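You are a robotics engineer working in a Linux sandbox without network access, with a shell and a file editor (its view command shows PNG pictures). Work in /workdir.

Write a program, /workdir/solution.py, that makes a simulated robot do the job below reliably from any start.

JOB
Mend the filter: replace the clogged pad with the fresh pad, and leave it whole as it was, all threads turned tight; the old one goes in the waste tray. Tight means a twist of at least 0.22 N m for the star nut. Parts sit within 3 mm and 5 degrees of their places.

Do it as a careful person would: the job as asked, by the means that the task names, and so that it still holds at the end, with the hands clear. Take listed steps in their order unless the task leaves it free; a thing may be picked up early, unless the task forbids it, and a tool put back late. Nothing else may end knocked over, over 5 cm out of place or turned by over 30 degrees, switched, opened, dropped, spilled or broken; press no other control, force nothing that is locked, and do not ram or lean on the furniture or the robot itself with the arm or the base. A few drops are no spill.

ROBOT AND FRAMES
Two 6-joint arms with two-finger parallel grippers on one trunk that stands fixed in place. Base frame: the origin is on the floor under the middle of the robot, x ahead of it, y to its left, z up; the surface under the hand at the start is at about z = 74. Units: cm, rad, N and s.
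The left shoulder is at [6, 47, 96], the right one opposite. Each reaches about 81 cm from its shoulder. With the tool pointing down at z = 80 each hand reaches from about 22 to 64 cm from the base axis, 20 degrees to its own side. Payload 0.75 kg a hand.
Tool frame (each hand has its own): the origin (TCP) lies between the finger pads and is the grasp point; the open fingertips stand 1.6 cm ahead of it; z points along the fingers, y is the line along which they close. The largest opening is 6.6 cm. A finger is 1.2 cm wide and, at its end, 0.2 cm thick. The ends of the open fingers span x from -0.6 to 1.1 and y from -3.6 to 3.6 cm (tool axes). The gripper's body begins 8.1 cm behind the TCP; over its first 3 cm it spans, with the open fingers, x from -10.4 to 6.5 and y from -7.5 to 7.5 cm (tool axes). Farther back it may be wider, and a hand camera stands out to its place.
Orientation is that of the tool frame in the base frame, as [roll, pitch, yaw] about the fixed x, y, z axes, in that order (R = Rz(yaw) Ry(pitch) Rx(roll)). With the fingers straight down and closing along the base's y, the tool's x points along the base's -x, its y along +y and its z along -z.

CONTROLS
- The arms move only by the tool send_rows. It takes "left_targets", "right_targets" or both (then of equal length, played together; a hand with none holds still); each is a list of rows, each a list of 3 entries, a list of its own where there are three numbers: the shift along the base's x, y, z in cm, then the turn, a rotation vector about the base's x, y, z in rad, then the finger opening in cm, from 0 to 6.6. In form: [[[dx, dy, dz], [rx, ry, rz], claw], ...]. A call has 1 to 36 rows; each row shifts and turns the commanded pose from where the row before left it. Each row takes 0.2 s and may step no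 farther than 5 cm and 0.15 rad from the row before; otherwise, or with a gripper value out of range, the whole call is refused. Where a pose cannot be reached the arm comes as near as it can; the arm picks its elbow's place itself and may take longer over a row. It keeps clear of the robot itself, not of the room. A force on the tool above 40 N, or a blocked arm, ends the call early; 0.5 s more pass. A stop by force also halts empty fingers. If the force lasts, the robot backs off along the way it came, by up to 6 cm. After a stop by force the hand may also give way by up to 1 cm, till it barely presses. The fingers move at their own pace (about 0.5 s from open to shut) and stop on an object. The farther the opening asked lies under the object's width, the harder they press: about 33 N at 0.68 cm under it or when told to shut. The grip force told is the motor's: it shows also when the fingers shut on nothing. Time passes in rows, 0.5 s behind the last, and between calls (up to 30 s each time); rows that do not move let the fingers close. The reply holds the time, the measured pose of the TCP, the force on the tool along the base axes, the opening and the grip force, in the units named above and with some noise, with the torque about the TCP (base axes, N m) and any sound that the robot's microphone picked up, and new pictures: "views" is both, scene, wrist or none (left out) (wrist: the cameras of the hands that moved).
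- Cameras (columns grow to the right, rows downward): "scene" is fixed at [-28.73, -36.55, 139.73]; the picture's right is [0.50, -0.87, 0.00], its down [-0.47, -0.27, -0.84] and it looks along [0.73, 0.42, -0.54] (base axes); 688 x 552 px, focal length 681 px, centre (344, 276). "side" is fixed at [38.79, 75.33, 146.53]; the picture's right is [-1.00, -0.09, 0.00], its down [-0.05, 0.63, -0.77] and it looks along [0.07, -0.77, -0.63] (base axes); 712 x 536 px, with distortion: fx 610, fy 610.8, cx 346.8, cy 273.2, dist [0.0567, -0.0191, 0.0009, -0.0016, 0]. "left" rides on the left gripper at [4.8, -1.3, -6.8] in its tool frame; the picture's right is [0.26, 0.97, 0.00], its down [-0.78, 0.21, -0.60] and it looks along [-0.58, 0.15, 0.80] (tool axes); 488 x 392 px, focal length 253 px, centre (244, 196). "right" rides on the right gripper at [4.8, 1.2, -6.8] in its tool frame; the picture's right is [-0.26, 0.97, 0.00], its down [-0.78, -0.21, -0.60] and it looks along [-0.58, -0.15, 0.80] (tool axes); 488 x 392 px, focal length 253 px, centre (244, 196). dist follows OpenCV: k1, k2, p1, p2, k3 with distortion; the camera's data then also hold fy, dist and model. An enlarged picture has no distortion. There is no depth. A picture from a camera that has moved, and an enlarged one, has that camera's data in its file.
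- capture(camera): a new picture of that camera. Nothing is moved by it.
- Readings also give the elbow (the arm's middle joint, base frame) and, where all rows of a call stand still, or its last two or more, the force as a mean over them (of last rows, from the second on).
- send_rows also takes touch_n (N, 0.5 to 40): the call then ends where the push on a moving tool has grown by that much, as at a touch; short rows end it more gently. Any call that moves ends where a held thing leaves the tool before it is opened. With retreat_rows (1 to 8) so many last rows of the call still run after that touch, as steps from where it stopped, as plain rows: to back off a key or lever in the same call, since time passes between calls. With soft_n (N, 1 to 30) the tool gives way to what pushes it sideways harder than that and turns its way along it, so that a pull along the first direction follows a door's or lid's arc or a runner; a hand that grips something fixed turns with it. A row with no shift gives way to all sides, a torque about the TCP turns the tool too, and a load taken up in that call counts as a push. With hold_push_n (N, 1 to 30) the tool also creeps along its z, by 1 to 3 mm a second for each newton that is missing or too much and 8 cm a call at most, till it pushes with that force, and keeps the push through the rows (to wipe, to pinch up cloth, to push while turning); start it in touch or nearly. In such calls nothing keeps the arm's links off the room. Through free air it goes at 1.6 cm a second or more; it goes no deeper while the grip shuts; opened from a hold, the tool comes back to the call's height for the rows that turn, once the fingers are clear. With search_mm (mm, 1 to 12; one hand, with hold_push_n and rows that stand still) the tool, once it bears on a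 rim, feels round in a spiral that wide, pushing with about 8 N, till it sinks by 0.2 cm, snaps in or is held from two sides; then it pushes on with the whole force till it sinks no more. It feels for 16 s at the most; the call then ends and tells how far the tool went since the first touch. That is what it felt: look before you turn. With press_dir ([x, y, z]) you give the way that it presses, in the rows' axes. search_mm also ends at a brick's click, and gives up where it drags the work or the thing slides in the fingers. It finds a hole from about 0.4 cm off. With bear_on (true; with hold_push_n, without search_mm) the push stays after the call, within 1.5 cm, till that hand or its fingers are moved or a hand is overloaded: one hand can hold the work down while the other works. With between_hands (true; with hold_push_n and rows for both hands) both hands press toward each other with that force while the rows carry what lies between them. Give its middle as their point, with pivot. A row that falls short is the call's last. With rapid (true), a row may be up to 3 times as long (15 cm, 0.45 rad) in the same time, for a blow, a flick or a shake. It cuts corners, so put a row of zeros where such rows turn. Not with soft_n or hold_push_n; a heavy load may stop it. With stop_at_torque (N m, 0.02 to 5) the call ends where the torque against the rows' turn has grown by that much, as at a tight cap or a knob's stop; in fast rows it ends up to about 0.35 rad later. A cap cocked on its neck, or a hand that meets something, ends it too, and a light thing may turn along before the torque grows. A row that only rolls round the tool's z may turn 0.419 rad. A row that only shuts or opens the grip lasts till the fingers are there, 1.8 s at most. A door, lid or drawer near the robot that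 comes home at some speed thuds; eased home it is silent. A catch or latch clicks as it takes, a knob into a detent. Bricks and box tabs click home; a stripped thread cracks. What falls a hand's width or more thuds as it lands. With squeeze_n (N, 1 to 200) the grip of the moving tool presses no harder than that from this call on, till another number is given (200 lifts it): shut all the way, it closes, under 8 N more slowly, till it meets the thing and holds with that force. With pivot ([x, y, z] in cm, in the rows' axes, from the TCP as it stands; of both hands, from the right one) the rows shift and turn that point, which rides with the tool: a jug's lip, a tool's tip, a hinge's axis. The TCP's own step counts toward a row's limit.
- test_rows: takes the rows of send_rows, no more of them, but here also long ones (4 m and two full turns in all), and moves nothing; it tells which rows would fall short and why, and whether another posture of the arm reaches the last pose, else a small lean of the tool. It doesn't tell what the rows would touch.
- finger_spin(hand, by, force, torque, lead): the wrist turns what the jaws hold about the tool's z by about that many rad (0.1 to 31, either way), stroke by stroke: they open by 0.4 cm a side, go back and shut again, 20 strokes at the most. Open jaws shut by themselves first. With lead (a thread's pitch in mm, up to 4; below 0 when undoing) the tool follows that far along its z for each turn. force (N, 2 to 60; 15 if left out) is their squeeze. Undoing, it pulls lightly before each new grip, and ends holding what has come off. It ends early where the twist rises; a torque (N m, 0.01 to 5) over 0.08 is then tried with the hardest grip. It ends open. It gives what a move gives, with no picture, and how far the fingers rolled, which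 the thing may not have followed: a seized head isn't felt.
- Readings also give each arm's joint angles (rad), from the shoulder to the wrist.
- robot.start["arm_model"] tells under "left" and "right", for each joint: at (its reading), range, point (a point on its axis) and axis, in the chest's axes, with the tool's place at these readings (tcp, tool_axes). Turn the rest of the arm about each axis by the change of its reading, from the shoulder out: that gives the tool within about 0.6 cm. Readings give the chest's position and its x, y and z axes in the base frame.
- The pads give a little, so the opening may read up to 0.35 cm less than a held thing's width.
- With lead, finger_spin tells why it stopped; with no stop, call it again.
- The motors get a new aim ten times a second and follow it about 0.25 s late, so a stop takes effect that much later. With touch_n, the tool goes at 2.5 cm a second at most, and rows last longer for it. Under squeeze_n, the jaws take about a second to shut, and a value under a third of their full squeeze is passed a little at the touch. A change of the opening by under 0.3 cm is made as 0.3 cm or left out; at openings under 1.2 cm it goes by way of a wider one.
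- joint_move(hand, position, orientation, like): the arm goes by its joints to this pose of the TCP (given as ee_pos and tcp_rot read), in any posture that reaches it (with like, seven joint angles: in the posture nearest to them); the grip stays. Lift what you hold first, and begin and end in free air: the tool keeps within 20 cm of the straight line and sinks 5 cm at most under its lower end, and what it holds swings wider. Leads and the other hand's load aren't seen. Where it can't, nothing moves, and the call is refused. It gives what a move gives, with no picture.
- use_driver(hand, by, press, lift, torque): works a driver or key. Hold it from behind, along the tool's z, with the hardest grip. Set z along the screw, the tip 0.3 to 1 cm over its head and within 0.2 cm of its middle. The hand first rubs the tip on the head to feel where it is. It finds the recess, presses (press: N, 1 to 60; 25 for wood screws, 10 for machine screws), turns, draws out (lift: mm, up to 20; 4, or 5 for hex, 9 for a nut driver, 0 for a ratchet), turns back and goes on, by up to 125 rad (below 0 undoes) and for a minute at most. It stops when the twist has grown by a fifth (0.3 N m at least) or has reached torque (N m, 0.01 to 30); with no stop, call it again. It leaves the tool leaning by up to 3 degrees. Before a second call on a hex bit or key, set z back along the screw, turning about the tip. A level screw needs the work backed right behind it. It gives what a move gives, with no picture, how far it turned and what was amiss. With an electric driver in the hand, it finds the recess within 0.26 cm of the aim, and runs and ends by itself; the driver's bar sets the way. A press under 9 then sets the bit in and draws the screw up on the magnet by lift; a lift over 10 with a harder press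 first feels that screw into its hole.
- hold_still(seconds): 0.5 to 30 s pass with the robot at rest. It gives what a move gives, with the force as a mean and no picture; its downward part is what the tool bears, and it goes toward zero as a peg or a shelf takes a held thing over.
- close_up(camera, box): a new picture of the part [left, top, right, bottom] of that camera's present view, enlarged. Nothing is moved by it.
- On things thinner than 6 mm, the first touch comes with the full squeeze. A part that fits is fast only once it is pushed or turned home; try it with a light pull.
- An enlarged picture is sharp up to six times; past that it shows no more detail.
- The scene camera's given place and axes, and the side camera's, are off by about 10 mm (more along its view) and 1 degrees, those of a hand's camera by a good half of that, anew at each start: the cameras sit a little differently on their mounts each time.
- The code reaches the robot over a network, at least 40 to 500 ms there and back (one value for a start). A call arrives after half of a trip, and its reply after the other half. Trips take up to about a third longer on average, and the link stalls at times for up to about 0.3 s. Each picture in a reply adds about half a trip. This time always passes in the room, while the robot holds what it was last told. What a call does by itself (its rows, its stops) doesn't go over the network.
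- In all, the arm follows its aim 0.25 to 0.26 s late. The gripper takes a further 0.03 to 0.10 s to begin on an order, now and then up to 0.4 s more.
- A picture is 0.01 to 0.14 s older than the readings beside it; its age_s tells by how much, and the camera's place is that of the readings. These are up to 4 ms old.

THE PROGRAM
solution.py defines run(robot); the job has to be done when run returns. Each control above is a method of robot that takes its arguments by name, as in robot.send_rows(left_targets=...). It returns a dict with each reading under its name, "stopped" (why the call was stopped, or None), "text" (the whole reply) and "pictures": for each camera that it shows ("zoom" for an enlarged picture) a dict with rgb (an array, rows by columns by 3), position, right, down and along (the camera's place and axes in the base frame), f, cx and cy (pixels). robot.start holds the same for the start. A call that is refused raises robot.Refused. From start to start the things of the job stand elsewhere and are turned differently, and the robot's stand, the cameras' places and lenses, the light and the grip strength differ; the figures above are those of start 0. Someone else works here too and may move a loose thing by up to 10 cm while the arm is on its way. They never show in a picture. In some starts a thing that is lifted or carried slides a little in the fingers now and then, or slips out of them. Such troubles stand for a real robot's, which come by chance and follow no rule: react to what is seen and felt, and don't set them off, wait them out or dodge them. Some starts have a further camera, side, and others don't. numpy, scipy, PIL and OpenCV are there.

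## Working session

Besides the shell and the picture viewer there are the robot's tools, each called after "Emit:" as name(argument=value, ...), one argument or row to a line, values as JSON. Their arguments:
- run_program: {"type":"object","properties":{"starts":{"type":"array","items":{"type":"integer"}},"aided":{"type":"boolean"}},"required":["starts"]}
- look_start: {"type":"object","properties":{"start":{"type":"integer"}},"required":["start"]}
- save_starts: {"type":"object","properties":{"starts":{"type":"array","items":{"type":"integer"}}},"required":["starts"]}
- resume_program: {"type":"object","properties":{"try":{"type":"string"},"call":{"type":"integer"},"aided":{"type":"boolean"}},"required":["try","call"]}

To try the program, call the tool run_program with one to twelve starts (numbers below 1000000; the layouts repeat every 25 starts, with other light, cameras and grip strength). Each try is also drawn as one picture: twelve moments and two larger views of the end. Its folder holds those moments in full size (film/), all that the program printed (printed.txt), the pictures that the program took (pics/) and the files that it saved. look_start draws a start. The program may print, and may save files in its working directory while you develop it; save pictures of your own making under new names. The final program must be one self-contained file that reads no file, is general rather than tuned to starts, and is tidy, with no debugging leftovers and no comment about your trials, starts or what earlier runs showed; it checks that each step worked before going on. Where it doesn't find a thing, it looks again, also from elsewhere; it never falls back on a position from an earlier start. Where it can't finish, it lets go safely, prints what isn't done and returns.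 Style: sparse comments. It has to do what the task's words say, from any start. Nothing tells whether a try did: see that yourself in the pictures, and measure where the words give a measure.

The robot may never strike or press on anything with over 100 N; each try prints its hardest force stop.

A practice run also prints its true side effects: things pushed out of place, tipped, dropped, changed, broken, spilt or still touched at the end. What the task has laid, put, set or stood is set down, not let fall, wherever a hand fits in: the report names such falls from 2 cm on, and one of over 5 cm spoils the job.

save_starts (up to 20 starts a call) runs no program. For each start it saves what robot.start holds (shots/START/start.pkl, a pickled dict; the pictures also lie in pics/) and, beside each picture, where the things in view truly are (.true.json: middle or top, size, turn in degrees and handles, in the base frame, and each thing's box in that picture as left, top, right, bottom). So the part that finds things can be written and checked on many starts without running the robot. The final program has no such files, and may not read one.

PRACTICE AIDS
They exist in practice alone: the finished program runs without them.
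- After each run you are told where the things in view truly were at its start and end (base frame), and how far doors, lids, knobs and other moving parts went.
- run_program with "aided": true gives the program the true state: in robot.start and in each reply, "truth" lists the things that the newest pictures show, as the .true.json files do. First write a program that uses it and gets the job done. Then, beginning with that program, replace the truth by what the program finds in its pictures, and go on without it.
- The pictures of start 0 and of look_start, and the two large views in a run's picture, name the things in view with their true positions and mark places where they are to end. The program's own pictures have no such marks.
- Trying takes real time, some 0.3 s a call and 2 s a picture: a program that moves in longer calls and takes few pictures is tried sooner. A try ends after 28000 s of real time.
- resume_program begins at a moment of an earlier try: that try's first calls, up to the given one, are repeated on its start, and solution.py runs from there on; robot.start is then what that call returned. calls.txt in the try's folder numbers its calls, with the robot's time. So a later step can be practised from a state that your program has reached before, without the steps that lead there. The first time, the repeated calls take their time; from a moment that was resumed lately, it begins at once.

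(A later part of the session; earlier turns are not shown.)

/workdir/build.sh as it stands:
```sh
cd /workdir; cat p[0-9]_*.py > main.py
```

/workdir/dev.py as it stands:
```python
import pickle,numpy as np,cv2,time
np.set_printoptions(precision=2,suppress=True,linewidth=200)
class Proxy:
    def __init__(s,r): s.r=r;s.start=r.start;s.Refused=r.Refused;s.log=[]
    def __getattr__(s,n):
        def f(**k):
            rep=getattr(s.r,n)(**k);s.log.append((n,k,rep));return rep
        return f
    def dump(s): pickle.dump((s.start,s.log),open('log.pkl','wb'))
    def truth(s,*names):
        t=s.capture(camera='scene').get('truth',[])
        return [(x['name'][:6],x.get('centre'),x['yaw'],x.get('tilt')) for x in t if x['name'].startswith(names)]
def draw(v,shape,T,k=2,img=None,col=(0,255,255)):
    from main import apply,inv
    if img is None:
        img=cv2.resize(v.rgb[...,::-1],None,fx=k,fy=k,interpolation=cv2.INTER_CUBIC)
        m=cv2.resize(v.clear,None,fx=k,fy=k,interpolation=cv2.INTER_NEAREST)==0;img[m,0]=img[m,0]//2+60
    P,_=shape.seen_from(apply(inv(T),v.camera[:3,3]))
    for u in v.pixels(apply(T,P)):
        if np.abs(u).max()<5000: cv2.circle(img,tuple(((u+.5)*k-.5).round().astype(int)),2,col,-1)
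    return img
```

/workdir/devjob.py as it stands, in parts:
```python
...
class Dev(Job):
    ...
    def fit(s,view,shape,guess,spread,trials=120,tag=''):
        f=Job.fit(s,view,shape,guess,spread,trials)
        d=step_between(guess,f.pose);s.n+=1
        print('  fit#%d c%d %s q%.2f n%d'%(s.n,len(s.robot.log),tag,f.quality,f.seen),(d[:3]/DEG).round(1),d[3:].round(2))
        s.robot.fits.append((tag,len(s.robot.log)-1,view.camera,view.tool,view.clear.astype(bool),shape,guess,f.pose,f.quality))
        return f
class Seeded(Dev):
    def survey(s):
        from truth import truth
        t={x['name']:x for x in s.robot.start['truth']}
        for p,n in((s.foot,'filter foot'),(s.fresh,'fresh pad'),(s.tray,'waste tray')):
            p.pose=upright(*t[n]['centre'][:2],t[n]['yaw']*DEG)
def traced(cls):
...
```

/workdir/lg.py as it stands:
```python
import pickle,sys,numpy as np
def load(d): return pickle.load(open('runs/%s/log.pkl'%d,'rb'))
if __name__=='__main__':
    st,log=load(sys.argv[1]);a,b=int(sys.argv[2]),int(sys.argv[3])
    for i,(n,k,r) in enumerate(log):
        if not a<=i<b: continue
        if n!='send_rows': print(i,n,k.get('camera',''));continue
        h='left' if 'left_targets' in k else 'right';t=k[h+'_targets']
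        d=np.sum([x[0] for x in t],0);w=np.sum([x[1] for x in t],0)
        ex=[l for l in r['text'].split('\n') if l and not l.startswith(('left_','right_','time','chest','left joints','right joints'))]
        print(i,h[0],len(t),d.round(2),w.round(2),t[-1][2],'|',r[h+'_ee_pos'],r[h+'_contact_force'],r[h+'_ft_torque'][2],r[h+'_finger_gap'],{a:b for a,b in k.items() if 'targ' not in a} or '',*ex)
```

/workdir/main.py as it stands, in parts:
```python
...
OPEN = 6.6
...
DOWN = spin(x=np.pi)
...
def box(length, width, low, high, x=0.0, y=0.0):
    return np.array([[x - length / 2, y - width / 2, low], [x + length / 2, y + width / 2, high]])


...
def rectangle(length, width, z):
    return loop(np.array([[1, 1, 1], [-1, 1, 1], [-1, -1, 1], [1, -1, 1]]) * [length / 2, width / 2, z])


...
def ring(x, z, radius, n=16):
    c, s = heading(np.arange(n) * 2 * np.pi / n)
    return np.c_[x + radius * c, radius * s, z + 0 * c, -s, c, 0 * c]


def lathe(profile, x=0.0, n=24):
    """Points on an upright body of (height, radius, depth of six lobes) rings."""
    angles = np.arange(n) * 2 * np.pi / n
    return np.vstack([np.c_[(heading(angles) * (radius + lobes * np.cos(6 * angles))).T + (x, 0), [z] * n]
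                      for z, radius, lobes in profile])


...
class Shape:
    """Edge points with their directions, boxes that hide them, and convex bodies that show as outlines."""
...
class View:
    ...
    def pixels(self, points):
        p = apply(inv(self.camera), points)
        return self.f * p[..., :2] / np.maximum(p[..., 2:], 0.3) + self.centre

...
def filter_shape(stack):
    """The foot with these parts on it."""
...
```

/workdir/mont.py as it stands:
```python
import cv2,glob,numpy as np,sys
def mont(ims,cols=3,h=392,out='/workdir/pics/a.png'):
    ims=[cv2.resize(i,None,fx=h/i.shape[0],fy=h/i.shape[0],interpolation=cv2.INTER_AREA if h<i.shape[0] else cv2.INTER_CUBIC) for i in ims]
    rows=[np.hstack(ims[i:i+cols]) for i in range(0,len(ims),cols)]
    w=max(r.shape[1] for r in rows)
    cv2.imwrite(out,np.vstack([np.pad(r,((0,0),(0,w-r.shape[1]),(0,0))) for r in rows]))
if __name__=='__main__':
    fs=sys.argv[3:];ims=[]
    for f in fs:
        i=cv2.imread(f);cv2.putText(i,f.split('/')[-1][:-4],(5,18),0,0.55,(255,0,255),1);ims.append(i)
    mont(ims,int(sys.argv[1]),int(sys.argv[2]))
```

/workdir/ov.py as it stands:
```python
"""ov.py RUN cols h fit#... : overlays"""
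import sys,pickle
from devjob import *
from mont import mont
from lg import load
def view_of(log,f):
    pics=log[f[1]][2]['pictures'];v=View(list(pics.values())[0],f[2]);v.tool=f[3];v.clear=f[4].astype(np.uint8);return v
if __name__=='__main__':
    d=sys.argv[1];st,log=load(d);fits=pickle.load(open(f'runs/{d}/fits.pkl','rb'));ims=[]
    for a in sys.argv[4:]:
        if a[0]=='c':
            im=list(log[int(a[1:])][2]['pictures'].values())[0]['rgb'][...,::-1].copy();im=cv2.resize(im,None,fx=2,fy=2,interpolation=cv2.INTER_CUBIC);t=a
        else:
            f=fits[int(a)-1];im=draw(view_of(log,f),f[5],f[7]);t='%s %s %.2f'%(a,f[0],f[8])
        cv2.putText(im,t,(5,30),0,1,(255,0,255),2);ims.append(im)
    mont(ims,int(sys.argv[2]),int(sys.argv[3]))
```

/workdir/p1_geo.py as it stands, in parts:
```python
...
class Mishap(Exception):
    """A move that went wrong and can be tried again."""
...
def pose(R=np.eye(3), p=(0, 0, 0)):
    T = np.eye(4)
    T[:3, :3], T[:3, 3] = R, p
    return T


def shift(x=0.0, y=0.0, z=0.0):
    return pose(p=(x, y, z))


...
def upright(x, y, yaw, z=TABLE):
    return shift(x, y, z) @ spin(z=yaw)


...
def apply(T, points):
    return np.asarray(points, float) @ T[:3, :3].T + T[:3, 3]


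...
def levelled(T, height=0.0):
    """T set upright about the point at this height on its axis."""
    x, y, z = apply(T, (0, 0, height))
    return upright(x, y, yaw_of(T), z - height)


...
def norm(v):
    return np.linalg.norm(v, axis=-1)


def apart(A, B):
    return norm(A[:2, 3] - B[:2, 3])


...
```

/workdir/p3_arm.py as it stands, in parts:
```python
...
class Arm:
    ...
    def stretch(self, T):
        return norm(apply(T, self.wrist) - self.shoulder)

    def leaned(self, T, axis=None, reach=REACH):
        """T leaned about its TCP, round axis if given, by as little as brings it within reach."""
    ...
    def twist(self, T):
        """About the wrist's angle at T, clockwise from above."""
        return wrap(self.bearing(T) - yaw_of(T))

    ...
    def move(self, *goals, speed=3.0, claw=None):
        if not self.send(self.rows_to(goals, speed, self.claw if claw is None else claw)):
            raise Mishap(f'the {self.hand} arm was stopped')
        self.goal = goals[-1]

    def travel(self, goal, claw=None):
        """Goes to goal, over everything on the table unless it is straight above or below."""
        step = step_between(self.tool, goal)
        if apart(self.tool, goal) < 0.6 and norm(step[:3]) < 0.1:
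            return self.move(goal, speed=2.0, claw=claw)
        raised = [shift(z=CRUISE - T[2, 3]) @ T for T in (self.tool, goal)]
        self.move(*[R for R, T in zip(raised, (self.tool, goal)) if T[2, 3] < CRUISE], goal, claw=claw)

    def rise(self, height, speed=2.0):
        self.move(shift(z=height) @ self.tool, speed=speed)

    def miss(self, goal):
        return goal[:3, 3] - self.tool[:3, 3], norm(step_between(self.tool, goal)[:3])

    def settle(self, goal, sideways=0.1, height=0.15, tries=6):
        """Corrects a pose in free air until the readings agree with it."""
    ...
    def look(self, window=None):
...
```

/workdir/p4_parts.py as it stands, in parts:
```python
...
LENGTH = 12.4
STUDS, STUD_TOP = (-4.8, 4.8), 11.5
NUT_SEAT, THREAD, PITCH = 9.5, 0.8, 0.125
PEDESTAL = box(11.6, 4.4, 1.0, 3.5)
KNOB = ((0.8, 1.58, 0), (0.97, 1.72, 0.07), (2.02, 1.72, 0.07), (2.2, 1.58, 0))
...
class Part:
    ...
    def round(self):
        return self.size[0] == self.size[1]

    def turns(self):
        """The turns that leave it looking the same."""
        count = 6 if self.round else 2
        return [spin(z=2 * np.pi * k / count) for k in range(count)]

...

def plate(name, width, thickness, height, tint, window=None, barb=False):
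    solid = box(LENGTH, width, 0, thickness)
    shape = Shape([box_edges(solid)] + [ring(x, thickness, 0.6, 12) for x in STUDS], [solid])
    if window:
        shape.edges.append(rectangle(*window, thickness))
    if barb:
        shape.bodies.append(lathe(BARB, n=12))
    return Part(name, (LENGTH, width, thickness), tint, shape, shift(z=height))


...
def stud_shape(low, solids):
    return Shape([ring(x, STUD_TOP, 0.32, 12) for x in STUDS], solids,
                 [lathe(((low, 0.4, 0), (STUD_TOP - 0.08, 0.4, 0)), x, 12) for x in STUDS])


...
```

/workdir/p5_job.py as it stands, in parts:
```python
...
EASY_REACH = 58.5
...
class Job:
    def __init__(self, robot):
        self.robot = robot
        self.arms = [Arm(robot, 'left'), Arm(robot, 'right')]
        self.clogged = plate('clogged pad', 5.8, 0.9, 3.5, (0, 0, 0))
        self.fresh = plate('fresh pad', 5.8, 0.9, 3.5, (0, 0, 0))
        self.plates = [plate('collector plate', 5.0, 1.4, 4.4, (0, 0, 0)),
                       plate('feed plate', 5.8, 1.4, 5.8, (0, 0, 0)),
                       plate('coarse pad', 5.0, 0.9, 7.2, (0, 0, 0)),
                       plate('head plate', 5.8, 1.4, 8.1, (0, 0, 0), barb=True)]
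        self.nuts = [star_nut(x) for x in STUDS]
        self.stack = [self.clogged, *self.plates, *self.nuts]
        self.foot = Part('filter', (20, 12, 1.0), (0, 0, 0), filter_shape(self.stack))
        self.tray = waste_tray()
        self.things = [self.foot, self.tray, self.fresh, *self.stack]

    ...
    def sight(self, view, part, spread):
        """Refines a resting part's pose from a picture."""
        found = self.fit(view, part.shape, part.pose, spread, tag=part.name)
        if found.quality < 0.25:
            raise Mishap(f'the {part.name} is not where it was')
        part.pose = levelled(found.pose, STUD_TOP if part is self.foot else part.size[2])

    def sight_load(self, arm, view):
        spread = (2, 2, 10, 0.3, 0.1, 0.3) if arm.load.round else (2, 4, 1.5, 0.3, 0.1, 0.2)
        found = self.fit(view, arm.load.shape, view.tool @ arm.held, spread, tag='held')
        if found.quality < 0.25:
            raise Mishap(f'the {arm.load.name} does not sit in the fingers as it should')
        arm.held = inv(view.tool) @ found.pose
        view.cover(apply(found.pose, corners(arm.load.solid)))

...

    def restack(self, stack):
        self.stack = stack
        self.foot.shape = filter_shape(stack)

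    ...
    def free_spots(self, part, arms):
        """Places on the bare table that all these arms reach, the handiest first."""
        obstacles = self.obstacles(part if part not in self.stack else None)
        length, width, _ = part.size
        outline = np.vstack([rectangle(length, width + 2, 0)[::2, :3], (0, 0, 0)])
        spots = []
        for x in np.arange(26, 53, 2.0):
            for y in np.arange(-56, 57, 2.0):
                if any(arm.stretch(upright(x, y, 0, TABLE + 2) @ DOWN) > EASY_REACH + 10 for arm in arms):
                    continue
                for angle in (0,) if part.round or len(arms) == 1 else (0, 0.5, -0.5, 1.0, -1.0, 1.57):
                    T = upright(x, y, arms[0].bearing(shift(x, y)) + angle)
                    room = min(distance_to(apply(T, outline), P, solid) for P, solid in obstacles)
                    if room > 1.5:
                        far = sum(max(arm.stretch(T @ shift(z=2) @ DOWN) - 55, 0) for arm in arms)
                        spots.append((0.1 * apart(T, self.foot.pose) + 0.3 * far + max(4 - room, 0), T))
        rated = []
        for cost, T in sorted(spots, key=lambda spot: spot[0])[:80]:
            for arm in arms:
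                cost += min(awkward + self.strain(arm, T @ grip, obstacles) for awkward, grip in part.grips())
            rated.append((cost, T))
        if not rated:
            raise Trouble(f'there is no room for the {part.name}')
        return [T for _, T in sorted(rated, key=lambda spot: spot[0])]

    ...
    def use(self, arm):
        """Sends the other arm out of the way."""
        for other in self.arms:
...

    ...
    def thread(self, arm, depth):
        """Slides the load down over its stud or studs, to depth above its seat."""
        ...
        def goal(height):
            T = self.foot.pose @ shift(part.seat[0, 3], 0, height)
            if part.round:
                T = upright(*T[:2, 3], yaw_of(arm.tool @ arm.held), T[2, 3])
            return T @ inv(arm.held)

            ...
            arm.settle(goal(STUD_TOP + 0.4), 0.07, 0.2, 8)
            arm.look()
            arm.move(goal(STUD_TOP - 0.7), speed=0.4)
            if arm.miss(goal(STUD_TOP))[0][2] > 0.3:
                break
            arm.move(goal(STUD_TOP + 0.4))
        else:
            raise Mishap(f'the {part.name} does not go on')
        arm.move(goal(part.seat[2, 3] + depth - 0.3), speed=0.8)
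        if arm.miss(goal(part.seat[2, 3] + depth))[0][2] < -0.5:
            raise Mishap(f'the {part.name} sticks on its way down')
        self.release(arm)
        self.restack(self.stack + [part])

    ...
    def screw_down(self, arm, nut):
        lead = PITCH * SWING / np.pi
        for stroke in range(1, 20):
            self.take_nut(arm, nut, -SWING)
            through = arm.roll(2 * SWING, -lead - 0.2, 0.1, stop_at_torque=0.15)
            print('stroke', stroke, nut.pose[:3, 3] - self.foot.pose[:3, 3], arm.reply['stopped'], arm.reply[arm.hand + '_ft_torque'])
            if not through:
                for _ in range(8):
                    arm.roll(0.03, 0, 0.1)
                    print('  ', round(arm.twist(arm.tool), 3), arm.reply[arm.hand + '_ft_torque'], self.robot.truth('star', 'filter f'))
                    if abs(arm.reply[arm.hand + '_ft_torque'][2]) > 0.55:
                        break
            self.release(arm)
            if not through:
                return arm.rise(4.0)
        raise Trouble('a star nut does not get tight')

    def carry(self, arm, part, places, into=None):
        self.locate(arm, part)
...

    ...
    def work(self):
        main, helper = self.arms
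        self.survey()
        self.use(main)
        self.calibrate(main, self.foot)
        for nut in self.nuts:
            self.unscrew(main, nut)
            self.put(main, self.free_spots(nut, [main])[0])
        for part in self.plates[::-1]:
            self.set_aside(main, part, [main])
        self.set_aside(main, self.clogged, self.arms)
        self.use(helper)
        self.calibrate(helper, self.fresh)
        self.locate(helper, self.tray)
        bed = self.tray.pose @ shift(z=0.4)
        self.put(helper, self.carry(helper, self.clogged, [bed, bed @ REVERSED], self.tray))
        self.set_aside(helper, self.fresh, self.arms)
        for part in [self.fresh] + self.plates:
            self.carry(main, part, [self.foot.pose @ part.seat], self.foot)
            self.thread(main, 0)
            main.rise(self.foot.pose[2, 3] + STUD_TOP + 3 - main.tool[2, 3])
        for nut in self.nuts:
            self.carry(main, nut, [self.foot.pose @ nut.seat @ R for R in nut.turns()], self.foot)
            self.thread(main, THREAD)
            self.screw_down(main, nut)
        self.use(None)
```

Emit:
run_program(
  starts=[3],
  aided=true,
)

```text
start 3: the program ran to its end; ended at 536 s after 333 calls; force stops 0; side effects: sf fine is still touched; picture: runs/013_start3/film.png
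truly, at the start (base frame, cm): filter foot middle [46.5, 17.5, 79.7], turned -54.0 degrees; fresh pad middle [37.9, -13.5, 74.4], turned -57.0 degrees; collector plate middle [46.5, 17.5, 79.1], turned -54.0 degrees; feed plate middle [46.5, 17.5, 80.5], turned -54.0 degrees; coarse pad middle [46.5, 17.5, 81.6], turned -54.0 degrees; head plate middle [46.5, 17.5, 83.9], turned -54.0 degrees; star nut middle [43.7, 21.3, 84.6], turned -54.0 degrees; star nut middle [49.4, 13.6, 84.6], turned -54.0 degrees; clogged pad middle [46.5, 17.5, 77.9], turned -54.0 degrees; scrap top [57.0, -15.0, 74.4], turned -90.0 degrees; waste tray middle [57.0, -15.0, 75.4], turned -90.0 degrees
truly, at the end (base frame, cm): filter foot middle [46.5, 17.5, 79.7], turned -54.0 degrees; fresh pad middle [46.1, 17.2, 86.1], turned -53.0 degrees; collector plate middle [30.3, 1.4, 74.7], turned -62.0 degrees; feed plate middle [48.8, 49.3, 74.7], turned 4.0 degrees; coarse pad middle [30.7, 31.3, 74.4], turned -32.0 degrees; head plate middle [46.4, 37.3, 75.8], turned -12.0 degrees; star nut middle [36.3, 9.2, 75.1], turned 100.0 degrees; star nut middle [30.4, 17.2, 75.1], turned 120.0 degrees; clogged pad middle [57.2, -15.2, 74.8], turned -91.0 degrees; scrap top [57.0, -15.0, 74.4], turned -90.0 degrees; waste tray middle [57.0, -15.0, 75.4], turned -90.0 degrees; filter leaflet middle [87.4, 17.5, 87.3], turned -87.0 degrees
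02 0.05]
lift c223 left
  fit#40 c225 held q0.70 n78 [-0.8  0.2 -0.1] [0.06 0.09 0.08]
put c225 left [30.  2. 74.]
locate c230 left clogged pad
  fit#41 c232 filter q0.67 n336 [-0.2  0.  -0.2] [ 0.01  0.   -0.01]
pick c232 left clogged pad [-1.5 -0.   1.8]
  fit#42 c234 clogged pad q0.68 n102 [-0.   0.2  0.2] [0.1  0.04 0.09]
lift c238 left
  fit#43 c240 held q0.69 n93 [-0.7  0.2  0. ] [ 0.05 -0.02  0.03]
put c240 left [42.  0. 74.]
calibrate c249 right fresh pad
  fit#44 c252 cal q0.78 n109 [-0.3  0.9 -1.8] [-1.48 -0.51  0.2 ]
  fit#45 c254 cal q0.79 n132 [0.3 0.6 0.7] [0.35 1.06 0.01]
  fit#46 c256 cal q0.69 n132 [-0.1 -0.8  0.4] [ 0.5  -0.07 -0.11]
  fit#47 c258 cal q0.71 n108 [-0.6  0.8  0.1] [-0.1  -0.36  0.04]
  fit#48 c260 cal q0.75 n111 [-0.9 -0.  -0.4] [-0.2   0.12 -0.07]
  fit#49 c262 cal q0.78 n106 [ 0.1 -0.2  0.1] [0.08 0.36 0.15]
locate c262 right waste tray
  fit#50 c264 waste tray q0.66 n227 [-0.3 -0.  -3.5] [ 0.81 -0.47 -0.16]
locate c264 right clogged pad
  fit#51 c266 clogged pad q0.80 n120 [-0.6  0.1 -3.2] [ 1.28 -1.1  -0.18]
pick c266 right clogged pad [1.5 0.  1.8]
  fit#52 c268 clogged pad q0.71 n87 [-0.1 -0.2  0.1] [-0.02 -0.    0.11]
lift c274 right
  fit#53 c276 held q0.73 n89 [-0.8 -0.2 -1.4] [-0.02 -0.13  0.03]
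put c276 right [ 56.5 -15.8  74.2]
locate c281 right fresh pad
  fit#54 c283 fresh pad q0.76 n118 [-0.7  0.3 -0.1] [-0.01 -0.03 -0.01]
pick c283 right fresh pad [1.5 0.  1.8]
  fit#55 c285 fresh pad q0.72 n98 [-0.1 -0.2  0.1] [-0.11 -0.04  0.18]
lift c290 right
  fit#56 c292 held q0.69 n85 [-0.8 -0.2 -0.5] [ 0.08 -0.08  0.07]
put c292 right [42. -2. 74.]
locate c297 left fresh pad
  fit#57 c300 fresh pad q0.65 n120 [0.7 0.4 3.2] [-1.41  0.26 -0.01]
pick c300 left fresh pad [-1.5 -0.   1.8]
  fit#58 c302 fresh pad q0.72 n99 [-0.   0.3  0. ] [0.08 0.04 0.03]
lift c307 left
  fit#59 c309 held q0.72 n82 [-0.   0.4 -0.2] [0.16 0.14 0.03]
thread c309 left 
  fit#60 c311 held q0.67 n89 [-0.1  0.1  0. ] [ 0.   -0.   -0.01]
  fit#61 c311 filter q0.55 n111 [0.3 0.  0.7] [ 0.11 -0.43 -0.07]
Traceback (most recent call last):
  File "/workdir/devjob.py", line 28, in go
    try: getattr(cls(robot),fn)()
         ~~~~~~~~~~~~~~~~~~~~~~^^
  File "/workdir/main.py", line 966, in work
    self.thread(main, 0)
    ~~~~~~~~~~~^^^^^^^^^
  File "/workdir/devjob.py", line 23, in w
    return _f(s,*a,**k)
  File "/workdir/main.py", line 881, in thread
    raise Mishap(f'the {part.name} does not go on')
main.Mishap: the fresh pad does not go on
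```

```bash
cd /workdir && head -75 runs/013_start3/printed.txt | cut -c1-120 | tail -52; python3 ov.py 013_start3 3 400 27 28 29 32 36 39 42 50 61
```

```text
locate c89 left star nut
  fit#18 c91 filter q0.75 n423 [ 0.5  0.1 -0.1] [-0.05  0.03 -0.03]
  fit#19 c93 star nut q0.51 n58 [-0.  -0.  -0.1] [-0.18  0.05 -0.03]
  fit#20 c97 star nut q0.59 n58 [-0.   0.   1.7] [-0.05 -0.05  0.03]
  fit#21 c105 star nut q0.50 n58 [-0.1 -0.  -3.8] [ 0.2  -0.1   0.04]
  fit#22 c113 star nut q0.54 n58 [-0.  -0.   2.1] [0.25 0.1  0.06]
  fit#23 c121 star nut q0.57 n58 [-0.  -0.  -5.7] [0.07 0.17 0.05]
  fit#24 c130 star nut q0.53 n59 [-0.   0.   0.1] [-0.12  0.23  0.07]
  fit#25 c138 star nut q0.60 n58 [-0.1 -0.   3.9] [-0.15  0.01  0.07]
  fit#26 c145 star nut q0.56 n58 [ 0.  -0.1  3.8] [-0.12 -0.12 -0.  ]
  fit#27 c152 star nut q0.51 n58 [ 0.1 -0.  -0.9] [-0.03 -0.19 -0.07]
lift c157 left
  fit#28 c159 held q0.64 n46 [0.3 0.6 5.9] [ 0.11 -0.04 -0.07]
put c159 left [30. 18. 74.]
locate c166 left head plate
  fit#29 c168 filter q0.73 n345 [0.4 0.1 0. ] [-0.01  0.12  0.04]
pick c168 left head plate [-1.5 -0.   1.9]
  fit#30 c170 head plate q0.61 n113 [-0.1 -0.2 -0.2] [0.05 0.04 0.09]
lift c173 left
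  fit#31 c175 held q0.61 n103 [-0.   0.   0.1] [0.01 0.07 0.09]
put c175 left [46. 38. 74.]
locate c180 left coarse pad
  fit#32 c182 filter q0.71 n471 [-0.1  0.3  0.1] [-0.14  0.01  0.1 ]
pick c182 left coarse pad [-1.3 -0.   1.8]
  fit#33 c184 coarse pad q0.69 n91 [ 0.   0.2 -0.1] [0.09 0.02 0.1 ]
lift c190 left
  fit#34 c192 held q0.67 n81 [-0.5  0.3  0. ] [-0.01  0.13  0.05]
put c192 left [30. 32. 74.]
locate c198 left feed plate
  fit#35 c200 filter q0.67 n328 [-0.4 -0.  -0.3] [ 0.04 -0.03 -0.02]
pick c200 left feed plate [-1.5 -0.   1.9]
  fit#36 c202 feed plate q0.71 n102 [-0.1  0.2  0.3] [0.03 0.08 0.07]
lift c206 left
  fit#37 c208 held q0.71 n90 [-0.5  0.2 -0.1] [ 0.14 -0.02  0.05]
put c208 left [48. 50. 74.]
locate c213 left collector plate
  fit#38 c215 filter q0.71 n386 [-0.1 -0.   0.1] [-0.01 -0.06  0.02]
pick c215 left collector plate [-1.3 -0.   1.9]
  fit#39 c217 collector plate q0.62 n91 [-0.1 -0.   0. ] [0.09 0.02 0.05]
lift c223 left
  fit#40 c225 held q0.70 n78 [-0.8  0.2 -0.1] [0.06 0.09 0.08]
put c225 left [30.  2. 74.]
locate c230 left clogged pad
  fit#41 c232 filter q0.67 n336 [-0.2  0.  -0.2] [ 0.01  0.   -0.01]
pick c232 left clogged pad [-1.5 -0.   1.8]
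  fit#42 c234 clogged pad q0.68 n102 [-0.   0.2  0.2] [0.1  0.04 0.09]
lift c238 left
  fit#43 c240 held q0.69 n93 [-0.7  0.2  0. ] [ 0.05 -0.02  0.03]
put c240 left [42.  0. 74.]
calibrate c249 right fresh pad
  fit#44 c252 cal q0.78 n109 [-0.3  0.9 -1.8] [-1.48 -0.51  0.2 ]
  fit#45 c254 cal q0.79 n132 [0.3 0.6 0.7] [0.35 1.06 0.01]
```

View /workdir/pics/a.png

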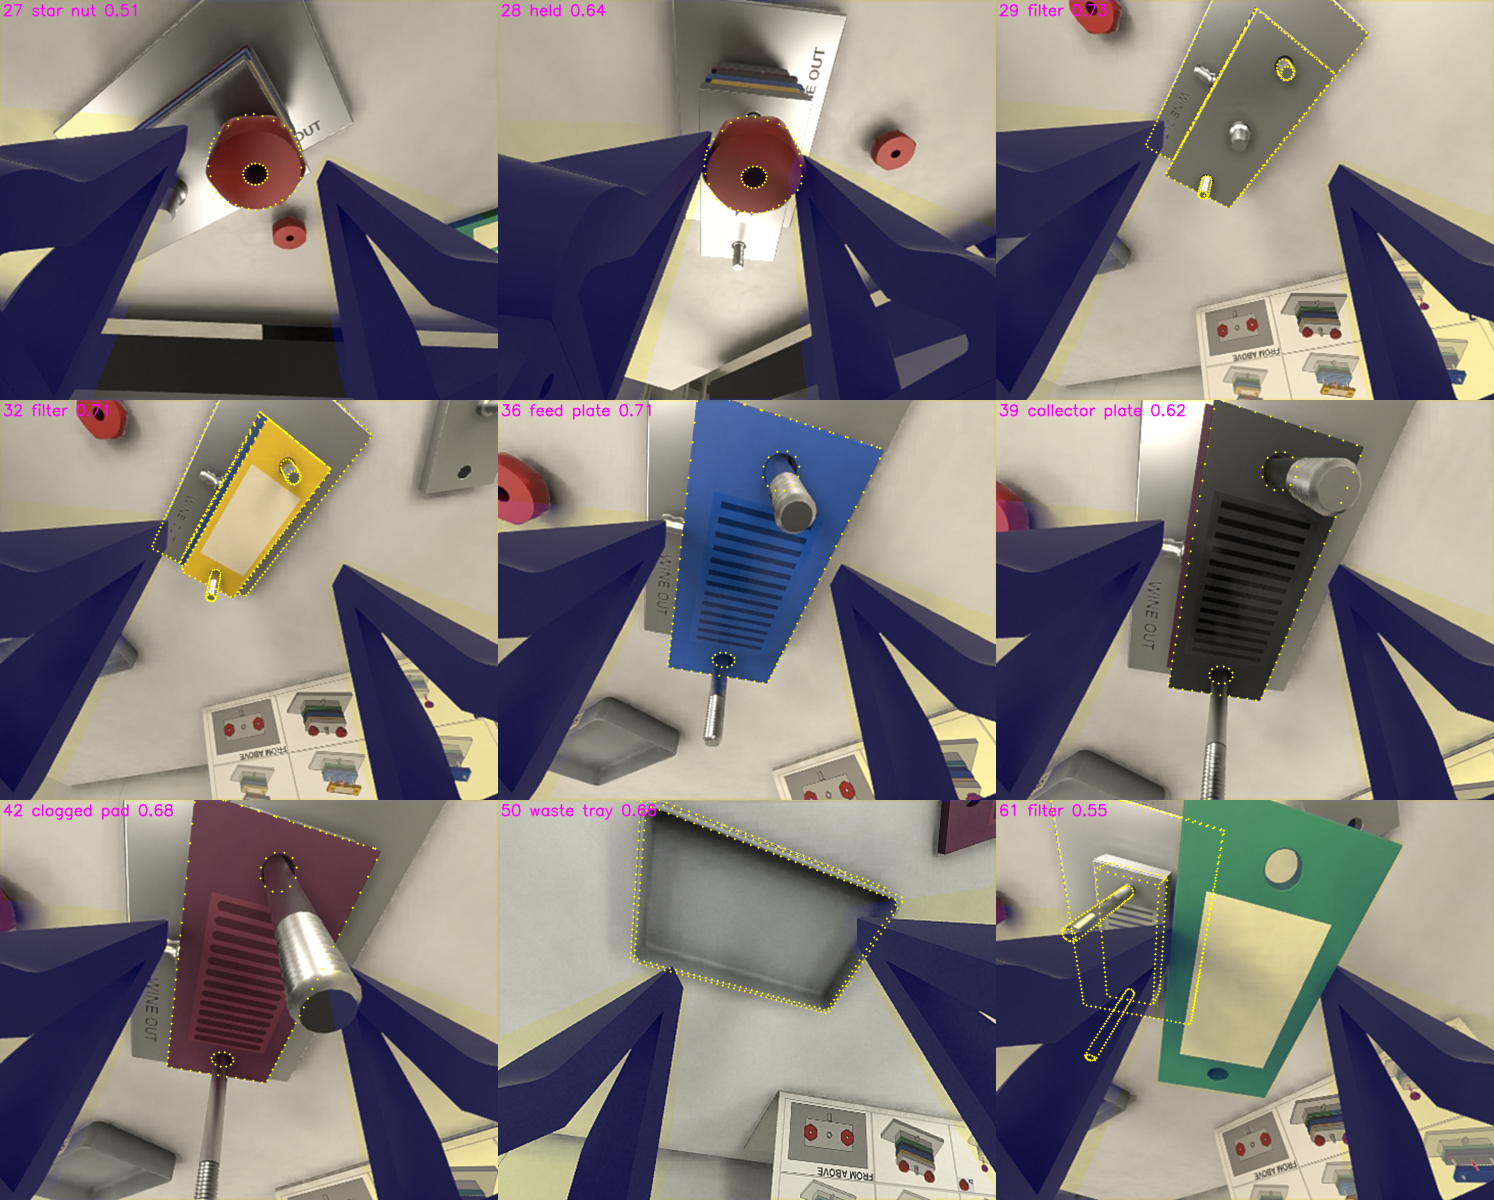

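```bash
cd /workdir && python3 lg.py 013_start3 311 326 | cut -c1-150; python3 lg.py 013_start3 311 400 | grep capt; python3 ov.py 013_start3 3 400 c316 c322 c283 c266 c239 c174
```

```text
311 l 7 [ -3.89 -10.28  -3.74] [0.01 0.03 0.01] 0.0 | [45.08, 17.83, 87.75] [0.6, -0.1, 1.6] -0.05 5.68 
312 l 1 [ 0.32  0.46 -0.1 ] [0.   0.   0.01] 0.0 | [45.2, 18.04, 87.58] [0.0, -1.0, 2.2] 0.08 5.68 
313 capture left
314 l 3 [-0.12 -0.15 -1.1 ] [ 0. -0. -0.] 0.0 | [45.35, 17.97, 87.33] [0.4, 0.1, 14.0] 0.03 5.68 
315 l 1 [ 0.27 -0.51  2.15] [-0.02 -0.02 -0.  ] 0.0 | [45.15, 17.97, 87.49] [-0.9, 2.1, -1.7] -0.09 5.68 
316 capture left
317 l 3 [-0.27  0.51 -2.15] [ 0.01  0.02 -0.  ] 0.0 | [45.21, 17.9, 87.35] [0.5, -0.9, 13.4] 0.02 5.68 
318 l 1 [ 0.46 -0.09  1.55] [-0.01 -0.01  0.  ] 0.0 | [45.08, 18.05, 87.59] [-6.6, 4.7, 0.9] 0.1 5.68 
319 l 1 [ 0.06 -0.02 -0.  ] [0. 0. 0.] 0.0 | [45.2, 18.04, 87.66] [-6.8, 4.6, 0.4] 0.08 5.68 
320 capture left
321 l 3 [-0.43  0.13 -1.56] [ 0.01  0.01 -0.  ] 0.0 | [45.3, 17.99, 87.34] [-0.6, 0.1, 12.2] 0.01 5.68 
322 l 1 [ 0.17 -0.49  1.56] [-0.01 -0.01  0.  ] 0.0 | [45.21, 17.96, 87.51] [-3.2, 1.9, 0.0] -0.02 5.68 
323 capture left
324 l 3 [-0.33  0.28 -1.56] [0.01 0.01 0.  ] 0.0 | [45.24, 17.92, 87.32] [0.9, -0.5, 14.3] 0.01 5.68 
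325 l 1 [ 0.49 -0.06  1.56] [-0.01 -0.01  0.  ] 0.0 | [45.04, 18.02, 87.51] [-6.8, 4.9, -0.5] -0.05 5.68 
313 capture left
316 capture left
320 capture left
323 capture left
330 capture leftTraceback (most recent call last):
  File "/workdir/ov.py", line 12, in <module>
    im=list(log[int(a[1:])][2]['pictures'].values())[0]['rgb'][...,::-1].copy();im=cv2.resize(im,None,fx=2,fy=2,interpolation=cv2.INTER_CUBIC);t=a
       ~~~~~~~~~~~~~~~~~~~~~~~~~~~~~~~~~~~~~~~~~~~~~^^^
IndexError: list index out of range
```

```bash
cd /workdir && python3 ov.py 013_start3 3 400 c313 c320 c282 c265 c239 c174
```

```text
(no output)
```

View /workdir/pics/a.png

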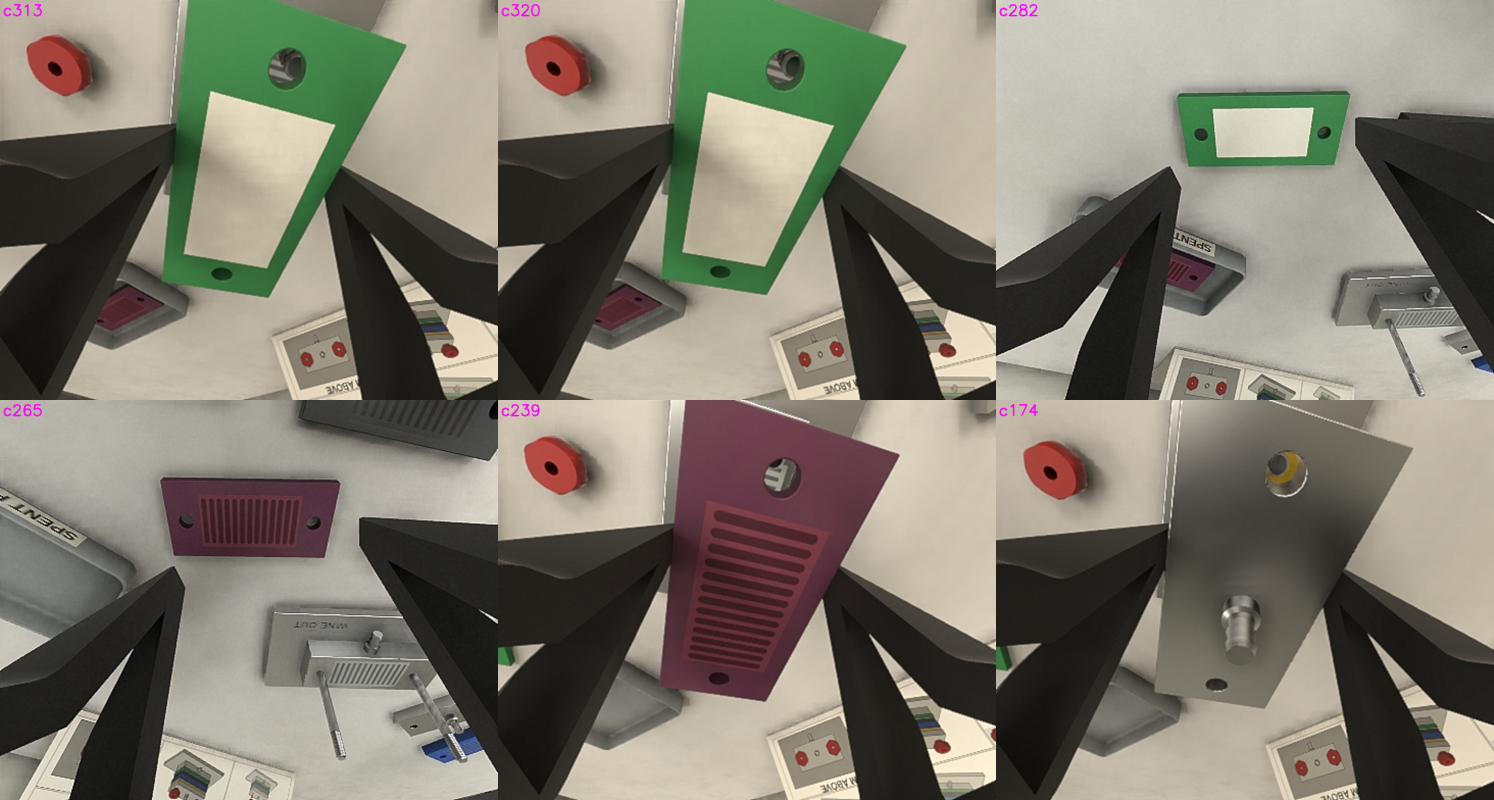

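```bash
cd /workdir && cat > rect.py <<'E'
from ov import *
def rect(v,T,L=16,W=9,k=40):
    xs=(np.arange(L*k)-L*k/2)/k;ys=-(np.arange(W*k)-W*k/2)/k
    P=np.dstack([*np.meshgrid(xs,ys),np.zeros((W*k,L*k))])
    u=v.pixels(apply(T,P.reshape(-1,3))).reshape(W*k,L*k,2).astype(np.float32)
    im=cv2.remap(v.rgb[...,::-1].copy(),u,None,cv2.INTER_CUBIC)
    for x in range(-L//2+1,L//2):
        for y in range(-W//2,W//2+1): cv2.circle(im,(int(x*k+L*k/2),int(W*k/2-y*k)),2 if x*y else 3,(0,255,255) if x*y else (0,0,255),-1)
    return im
if __name__=='__main__':
    d='013_start3';st,log=load(d);fits=pickle.load(open(f'runs/{d}/fits.pkl','rb'));ims=[]
    for i,z in((54,.9),(33,.9),(51,.9),(36,1.4),(39,1.4)):
        f=fits[i-1];ims.append(rect(view_of(log,f),f[7]@shift(z=z)))
    v=view_of(log,fits[50]);sh=filter_shape([]);sh.edges.pop()
    f=fit(v,sh,upright(46.5,17.5,-54*DEG),(1,1,3,1,1,.3),400);print(f.quality,f.pose[:3,3]);ims.append(rect(v,f.pose@shift(z=3.5)))
    mont(ims,2,360)
E
python3 rect.py
```

```text
0.6613385702468771 [47.46 16.8  73.8 ]
```

View /workdir/pics/a.png

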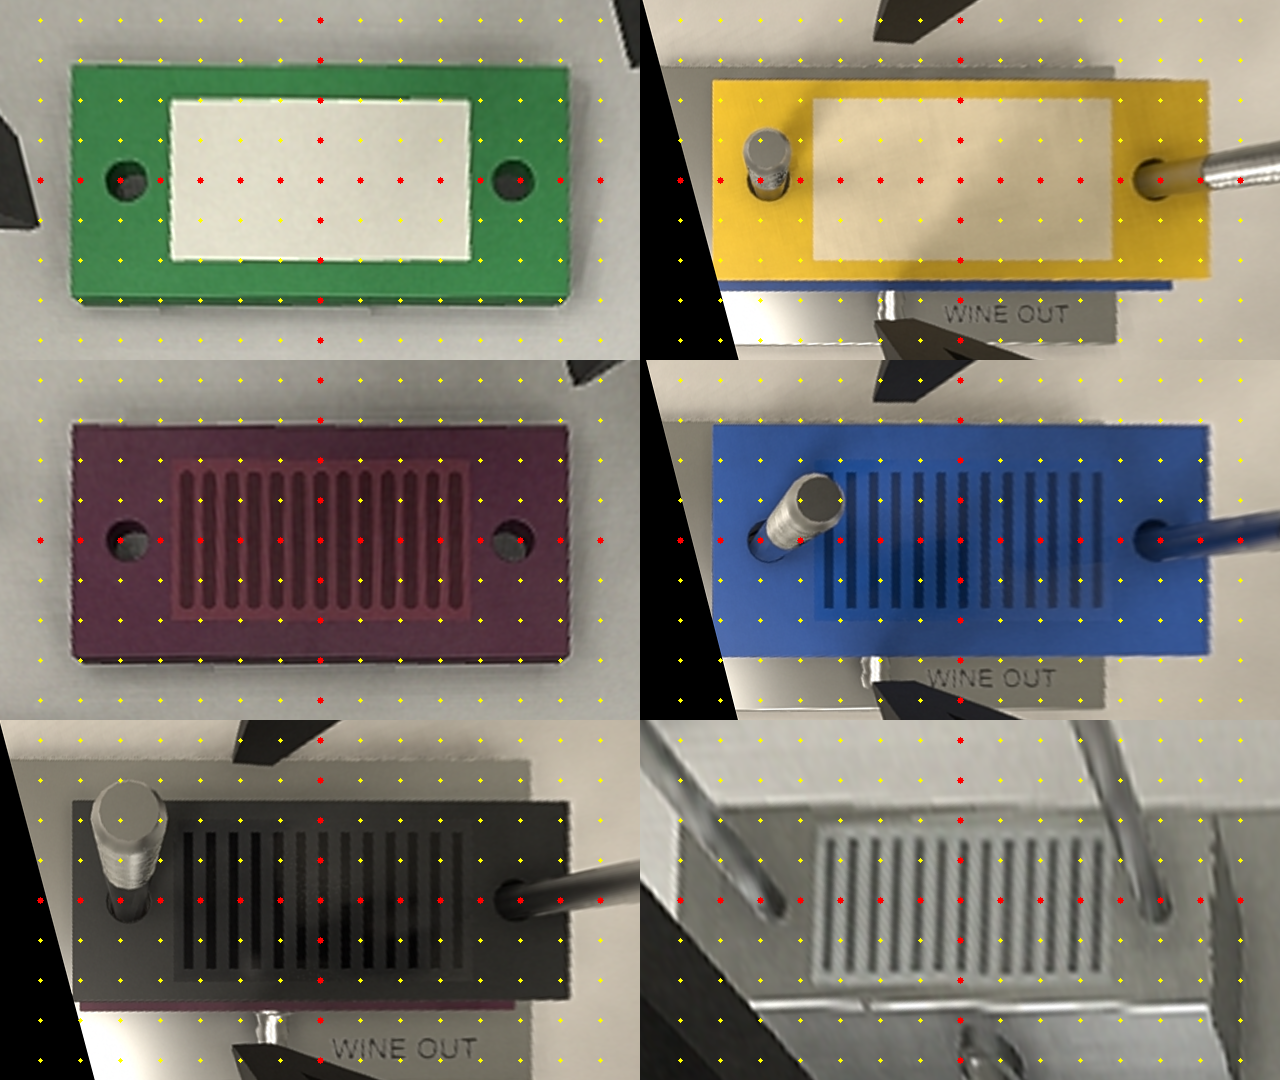

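```bash
cd /workdir
python3 - <<'E'
s=open('p4_parts.py').read()
s=s.replace("box(11.6, 4.4, 1.0, 3.5)","box(LENGTH, 5.0, 1.0, 3.5)").replace("ring(x, thickness, 0.6, 12)","ring(x, thickness, 0.53, 12)")
s=s.replace("window=None, barb=False","window=False, barb=False").replace("rectangle(*window, thickness)","rectangle(7.4, 4.0, thickness)")
s=s.replace('''    return Shape([ring(x, STUD_TOP, 0.32, 12) for x in STUDS], solids,
                 [lathe(((low, 0.4, 0), (STUD_TOP - 0.08, 0.4, 0)), x, 12) for x in STUDS])''','''    return Shape([ring(x, STUD_TOP, 0.32, 16) for x in STUDS], solids,
                 [lathe(((low, 0.4, 0), (STUD_TOP - 0.08, 0.4, 0)), x, 16) for x in STUDS])''')
open('p4_parts.py','w').write(s)
s=open('p5_job.py').read()
s=s.replace("plate('fresh pad', 5.8, 0.9, 3.5, (0, 0, 0))","plate('fresh pad', 5.8, 0.9, 3.5, (0, 0, 0), window=True)").replace("plate('coarse pad', 5.0, 0.9, 7.2, (0, 0, 0))","plate('coarse pad', 5.0, 0.9, 7.2, (0, 0, 0), window=True)")
s=s.replace("spots.append((0.1 * apart(T, self.foot.pose) + 0.3 * far + max(4 - room, 0), T))","""shared = sum(max(70 - arm.stretch(T @ DOWN), 0) for arm in self.arms if arm not in arms)
                        spots.append((0.1 * apart(T, self.foot.pose) + 0.3 * (far + shared) + max(4 - room, 0), T))""")
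a=s.index("        if part.round:\n            top = arm.over");b=s.index("        arm.move(goal(part.seat[2, 3] + depth - 0.3)")
s=s[:a]+'''        arm.travel(goal(STUD_TOP + 0.8))
        self.sight_load(arm, arm.look())
        for dx, dy in ((0, 0), (0, 0), (0.12, 0), (-0.12, 0), (0, 0.12), (0, -0.12)):
            aside = shift(dx, dy)
            arm.move(aside @ goal(STUD_TOP + 0.25), speed=0.4)
            arm.settle(aside @ goal(STUD_TOP + 0.25), 0.07, 0.15, 8)
            e = arm.miss(goal(STUD_TOP))[0]
            arm.move(aside @ goal(STUD_TOP - 0.5), speed=0.4)
            print('   try', e, arm.miss(goal(STUD_TOP))[0], arm.reply['left_contact_force'], self.robot.off(part.name))
            if arm.miss(goal(STUD_TOP))[0][2] > 0.25:
                break
            arm.move(goal(STUD_TOP + 0.6))
        else:
            raise Mishap(f'the {part.name} does not go on')
'''+s[b:]
s=s.replace('''    def restack(self''','''    def sight_studs(self, arm):
        """Measures the studs from where the hand will hold a plate over them."""
        tool = min((self.foot.pose @ R @ shift(1.5, 0, STUD_TOP + 3.5) @ DOWN for R in self.foot.turns()),
                   key=lambda T: abs(arm.twist(T)))
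        arm.travel(arm.leaned(tool, reach=EASY_REACH + 1), claw=OPEN)
        view = arm.look()
        self.sight(view, self.foot, (0.5, 0.5, 2, 0.4, 0.4, 0.2))
        studs = stud_shape(max(self.foot.shape.solids[-1][1, 2], STUD_TOP - 2.5) if not self.stack or not self.stack[-1].round else 9.5, self.foot.shape.solids)
        found = self.fit(view, studs, self.foot.pose, (0.2, 0.2, 0.7, 0.1, 0.1, 0.08), tag='studs')
        self.foot.pose = levelled(found.pose, STUD_TOP)

    def restack(self''')
s=s.replace('''            self.carry(main, part, [self.foot.pose @ part.seat], self.foot)
            self.thread(main, 0)
            main.rise(self.foot.pose[2, 3] + STUD_TOP + 3 - main.tool[2, 3])''','''            self.use(main)
            self.sight_studs(main)
            self.carry(main, part, [self.foot.pose @ part.seat], self.foot)
            self.thread(main, 0)
            main.rise(self.foot.pose[2, 3] + STUD_TOP + 3 - main.tool[2, 3])''')
s=s.replace('''        for nut in self.nuts:
            self.carry(''','''        for nut in self.nuts:
            self.sight_studs(main)
            self.carry(''')
s=s.replace("print('  ', round(arm.twist(arm.tool), 3), arm.reply[arm.hand + '_ft_torque'], self.robot.truth('star', 'filter f'))","print('  ', round(arm.twist(arm.tool), 3), arm.reply[arm.hand + '_ft_torque'], [x[2] for x in self.robot.truth('star', 'filter f')])")
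open('p5_job.py','w').write(s)
s=open('dev.py').read()
s=s.replace("def draw(","""    def off(s,name):
        t=s.capture(camera='scene').get('truth',[]);f=[x for x in t if x['name']=='filter foot'];p=[x for x in t if x['name']==name]
        if not f or not p:return None
        f=f[0];p=max(p,key=lambda x:x['centre'][2]);c=np.array(f['centre'][:2])
        if name=='star nut':
            h=4.8*np.array([np.cos(np.radians(f['yaw'])),np.sin(np.radians(f['yaw']))]);c=min((c+h,c-h),key=lambda c:np.linalg.norm(c-p['centre'][:2]))
        return (c-p['centre'][:2]).round(2),(f['yaw']-p['yaw']+90)%180-90,p['foot_top_z'][0]
def draw(""")
open('dev.py','w').write(s)
s=open('devjob.py').read()
s=s.replace("""        t={x['name']:x for x in s.robot.start['truth']}
""","""        t={x['name']:x for x in s.robot.start['truth']}
        t=min((truth(k) for k in range(25)),key=lambda u:norm(np.subtract(u['filter foot']['centre'],t['filter foot']['centre'])))
""")
open('devjob.py','w').write(s)
E
sh build.sh; python3 -c "import devjob"
```

```text
(no output)
```

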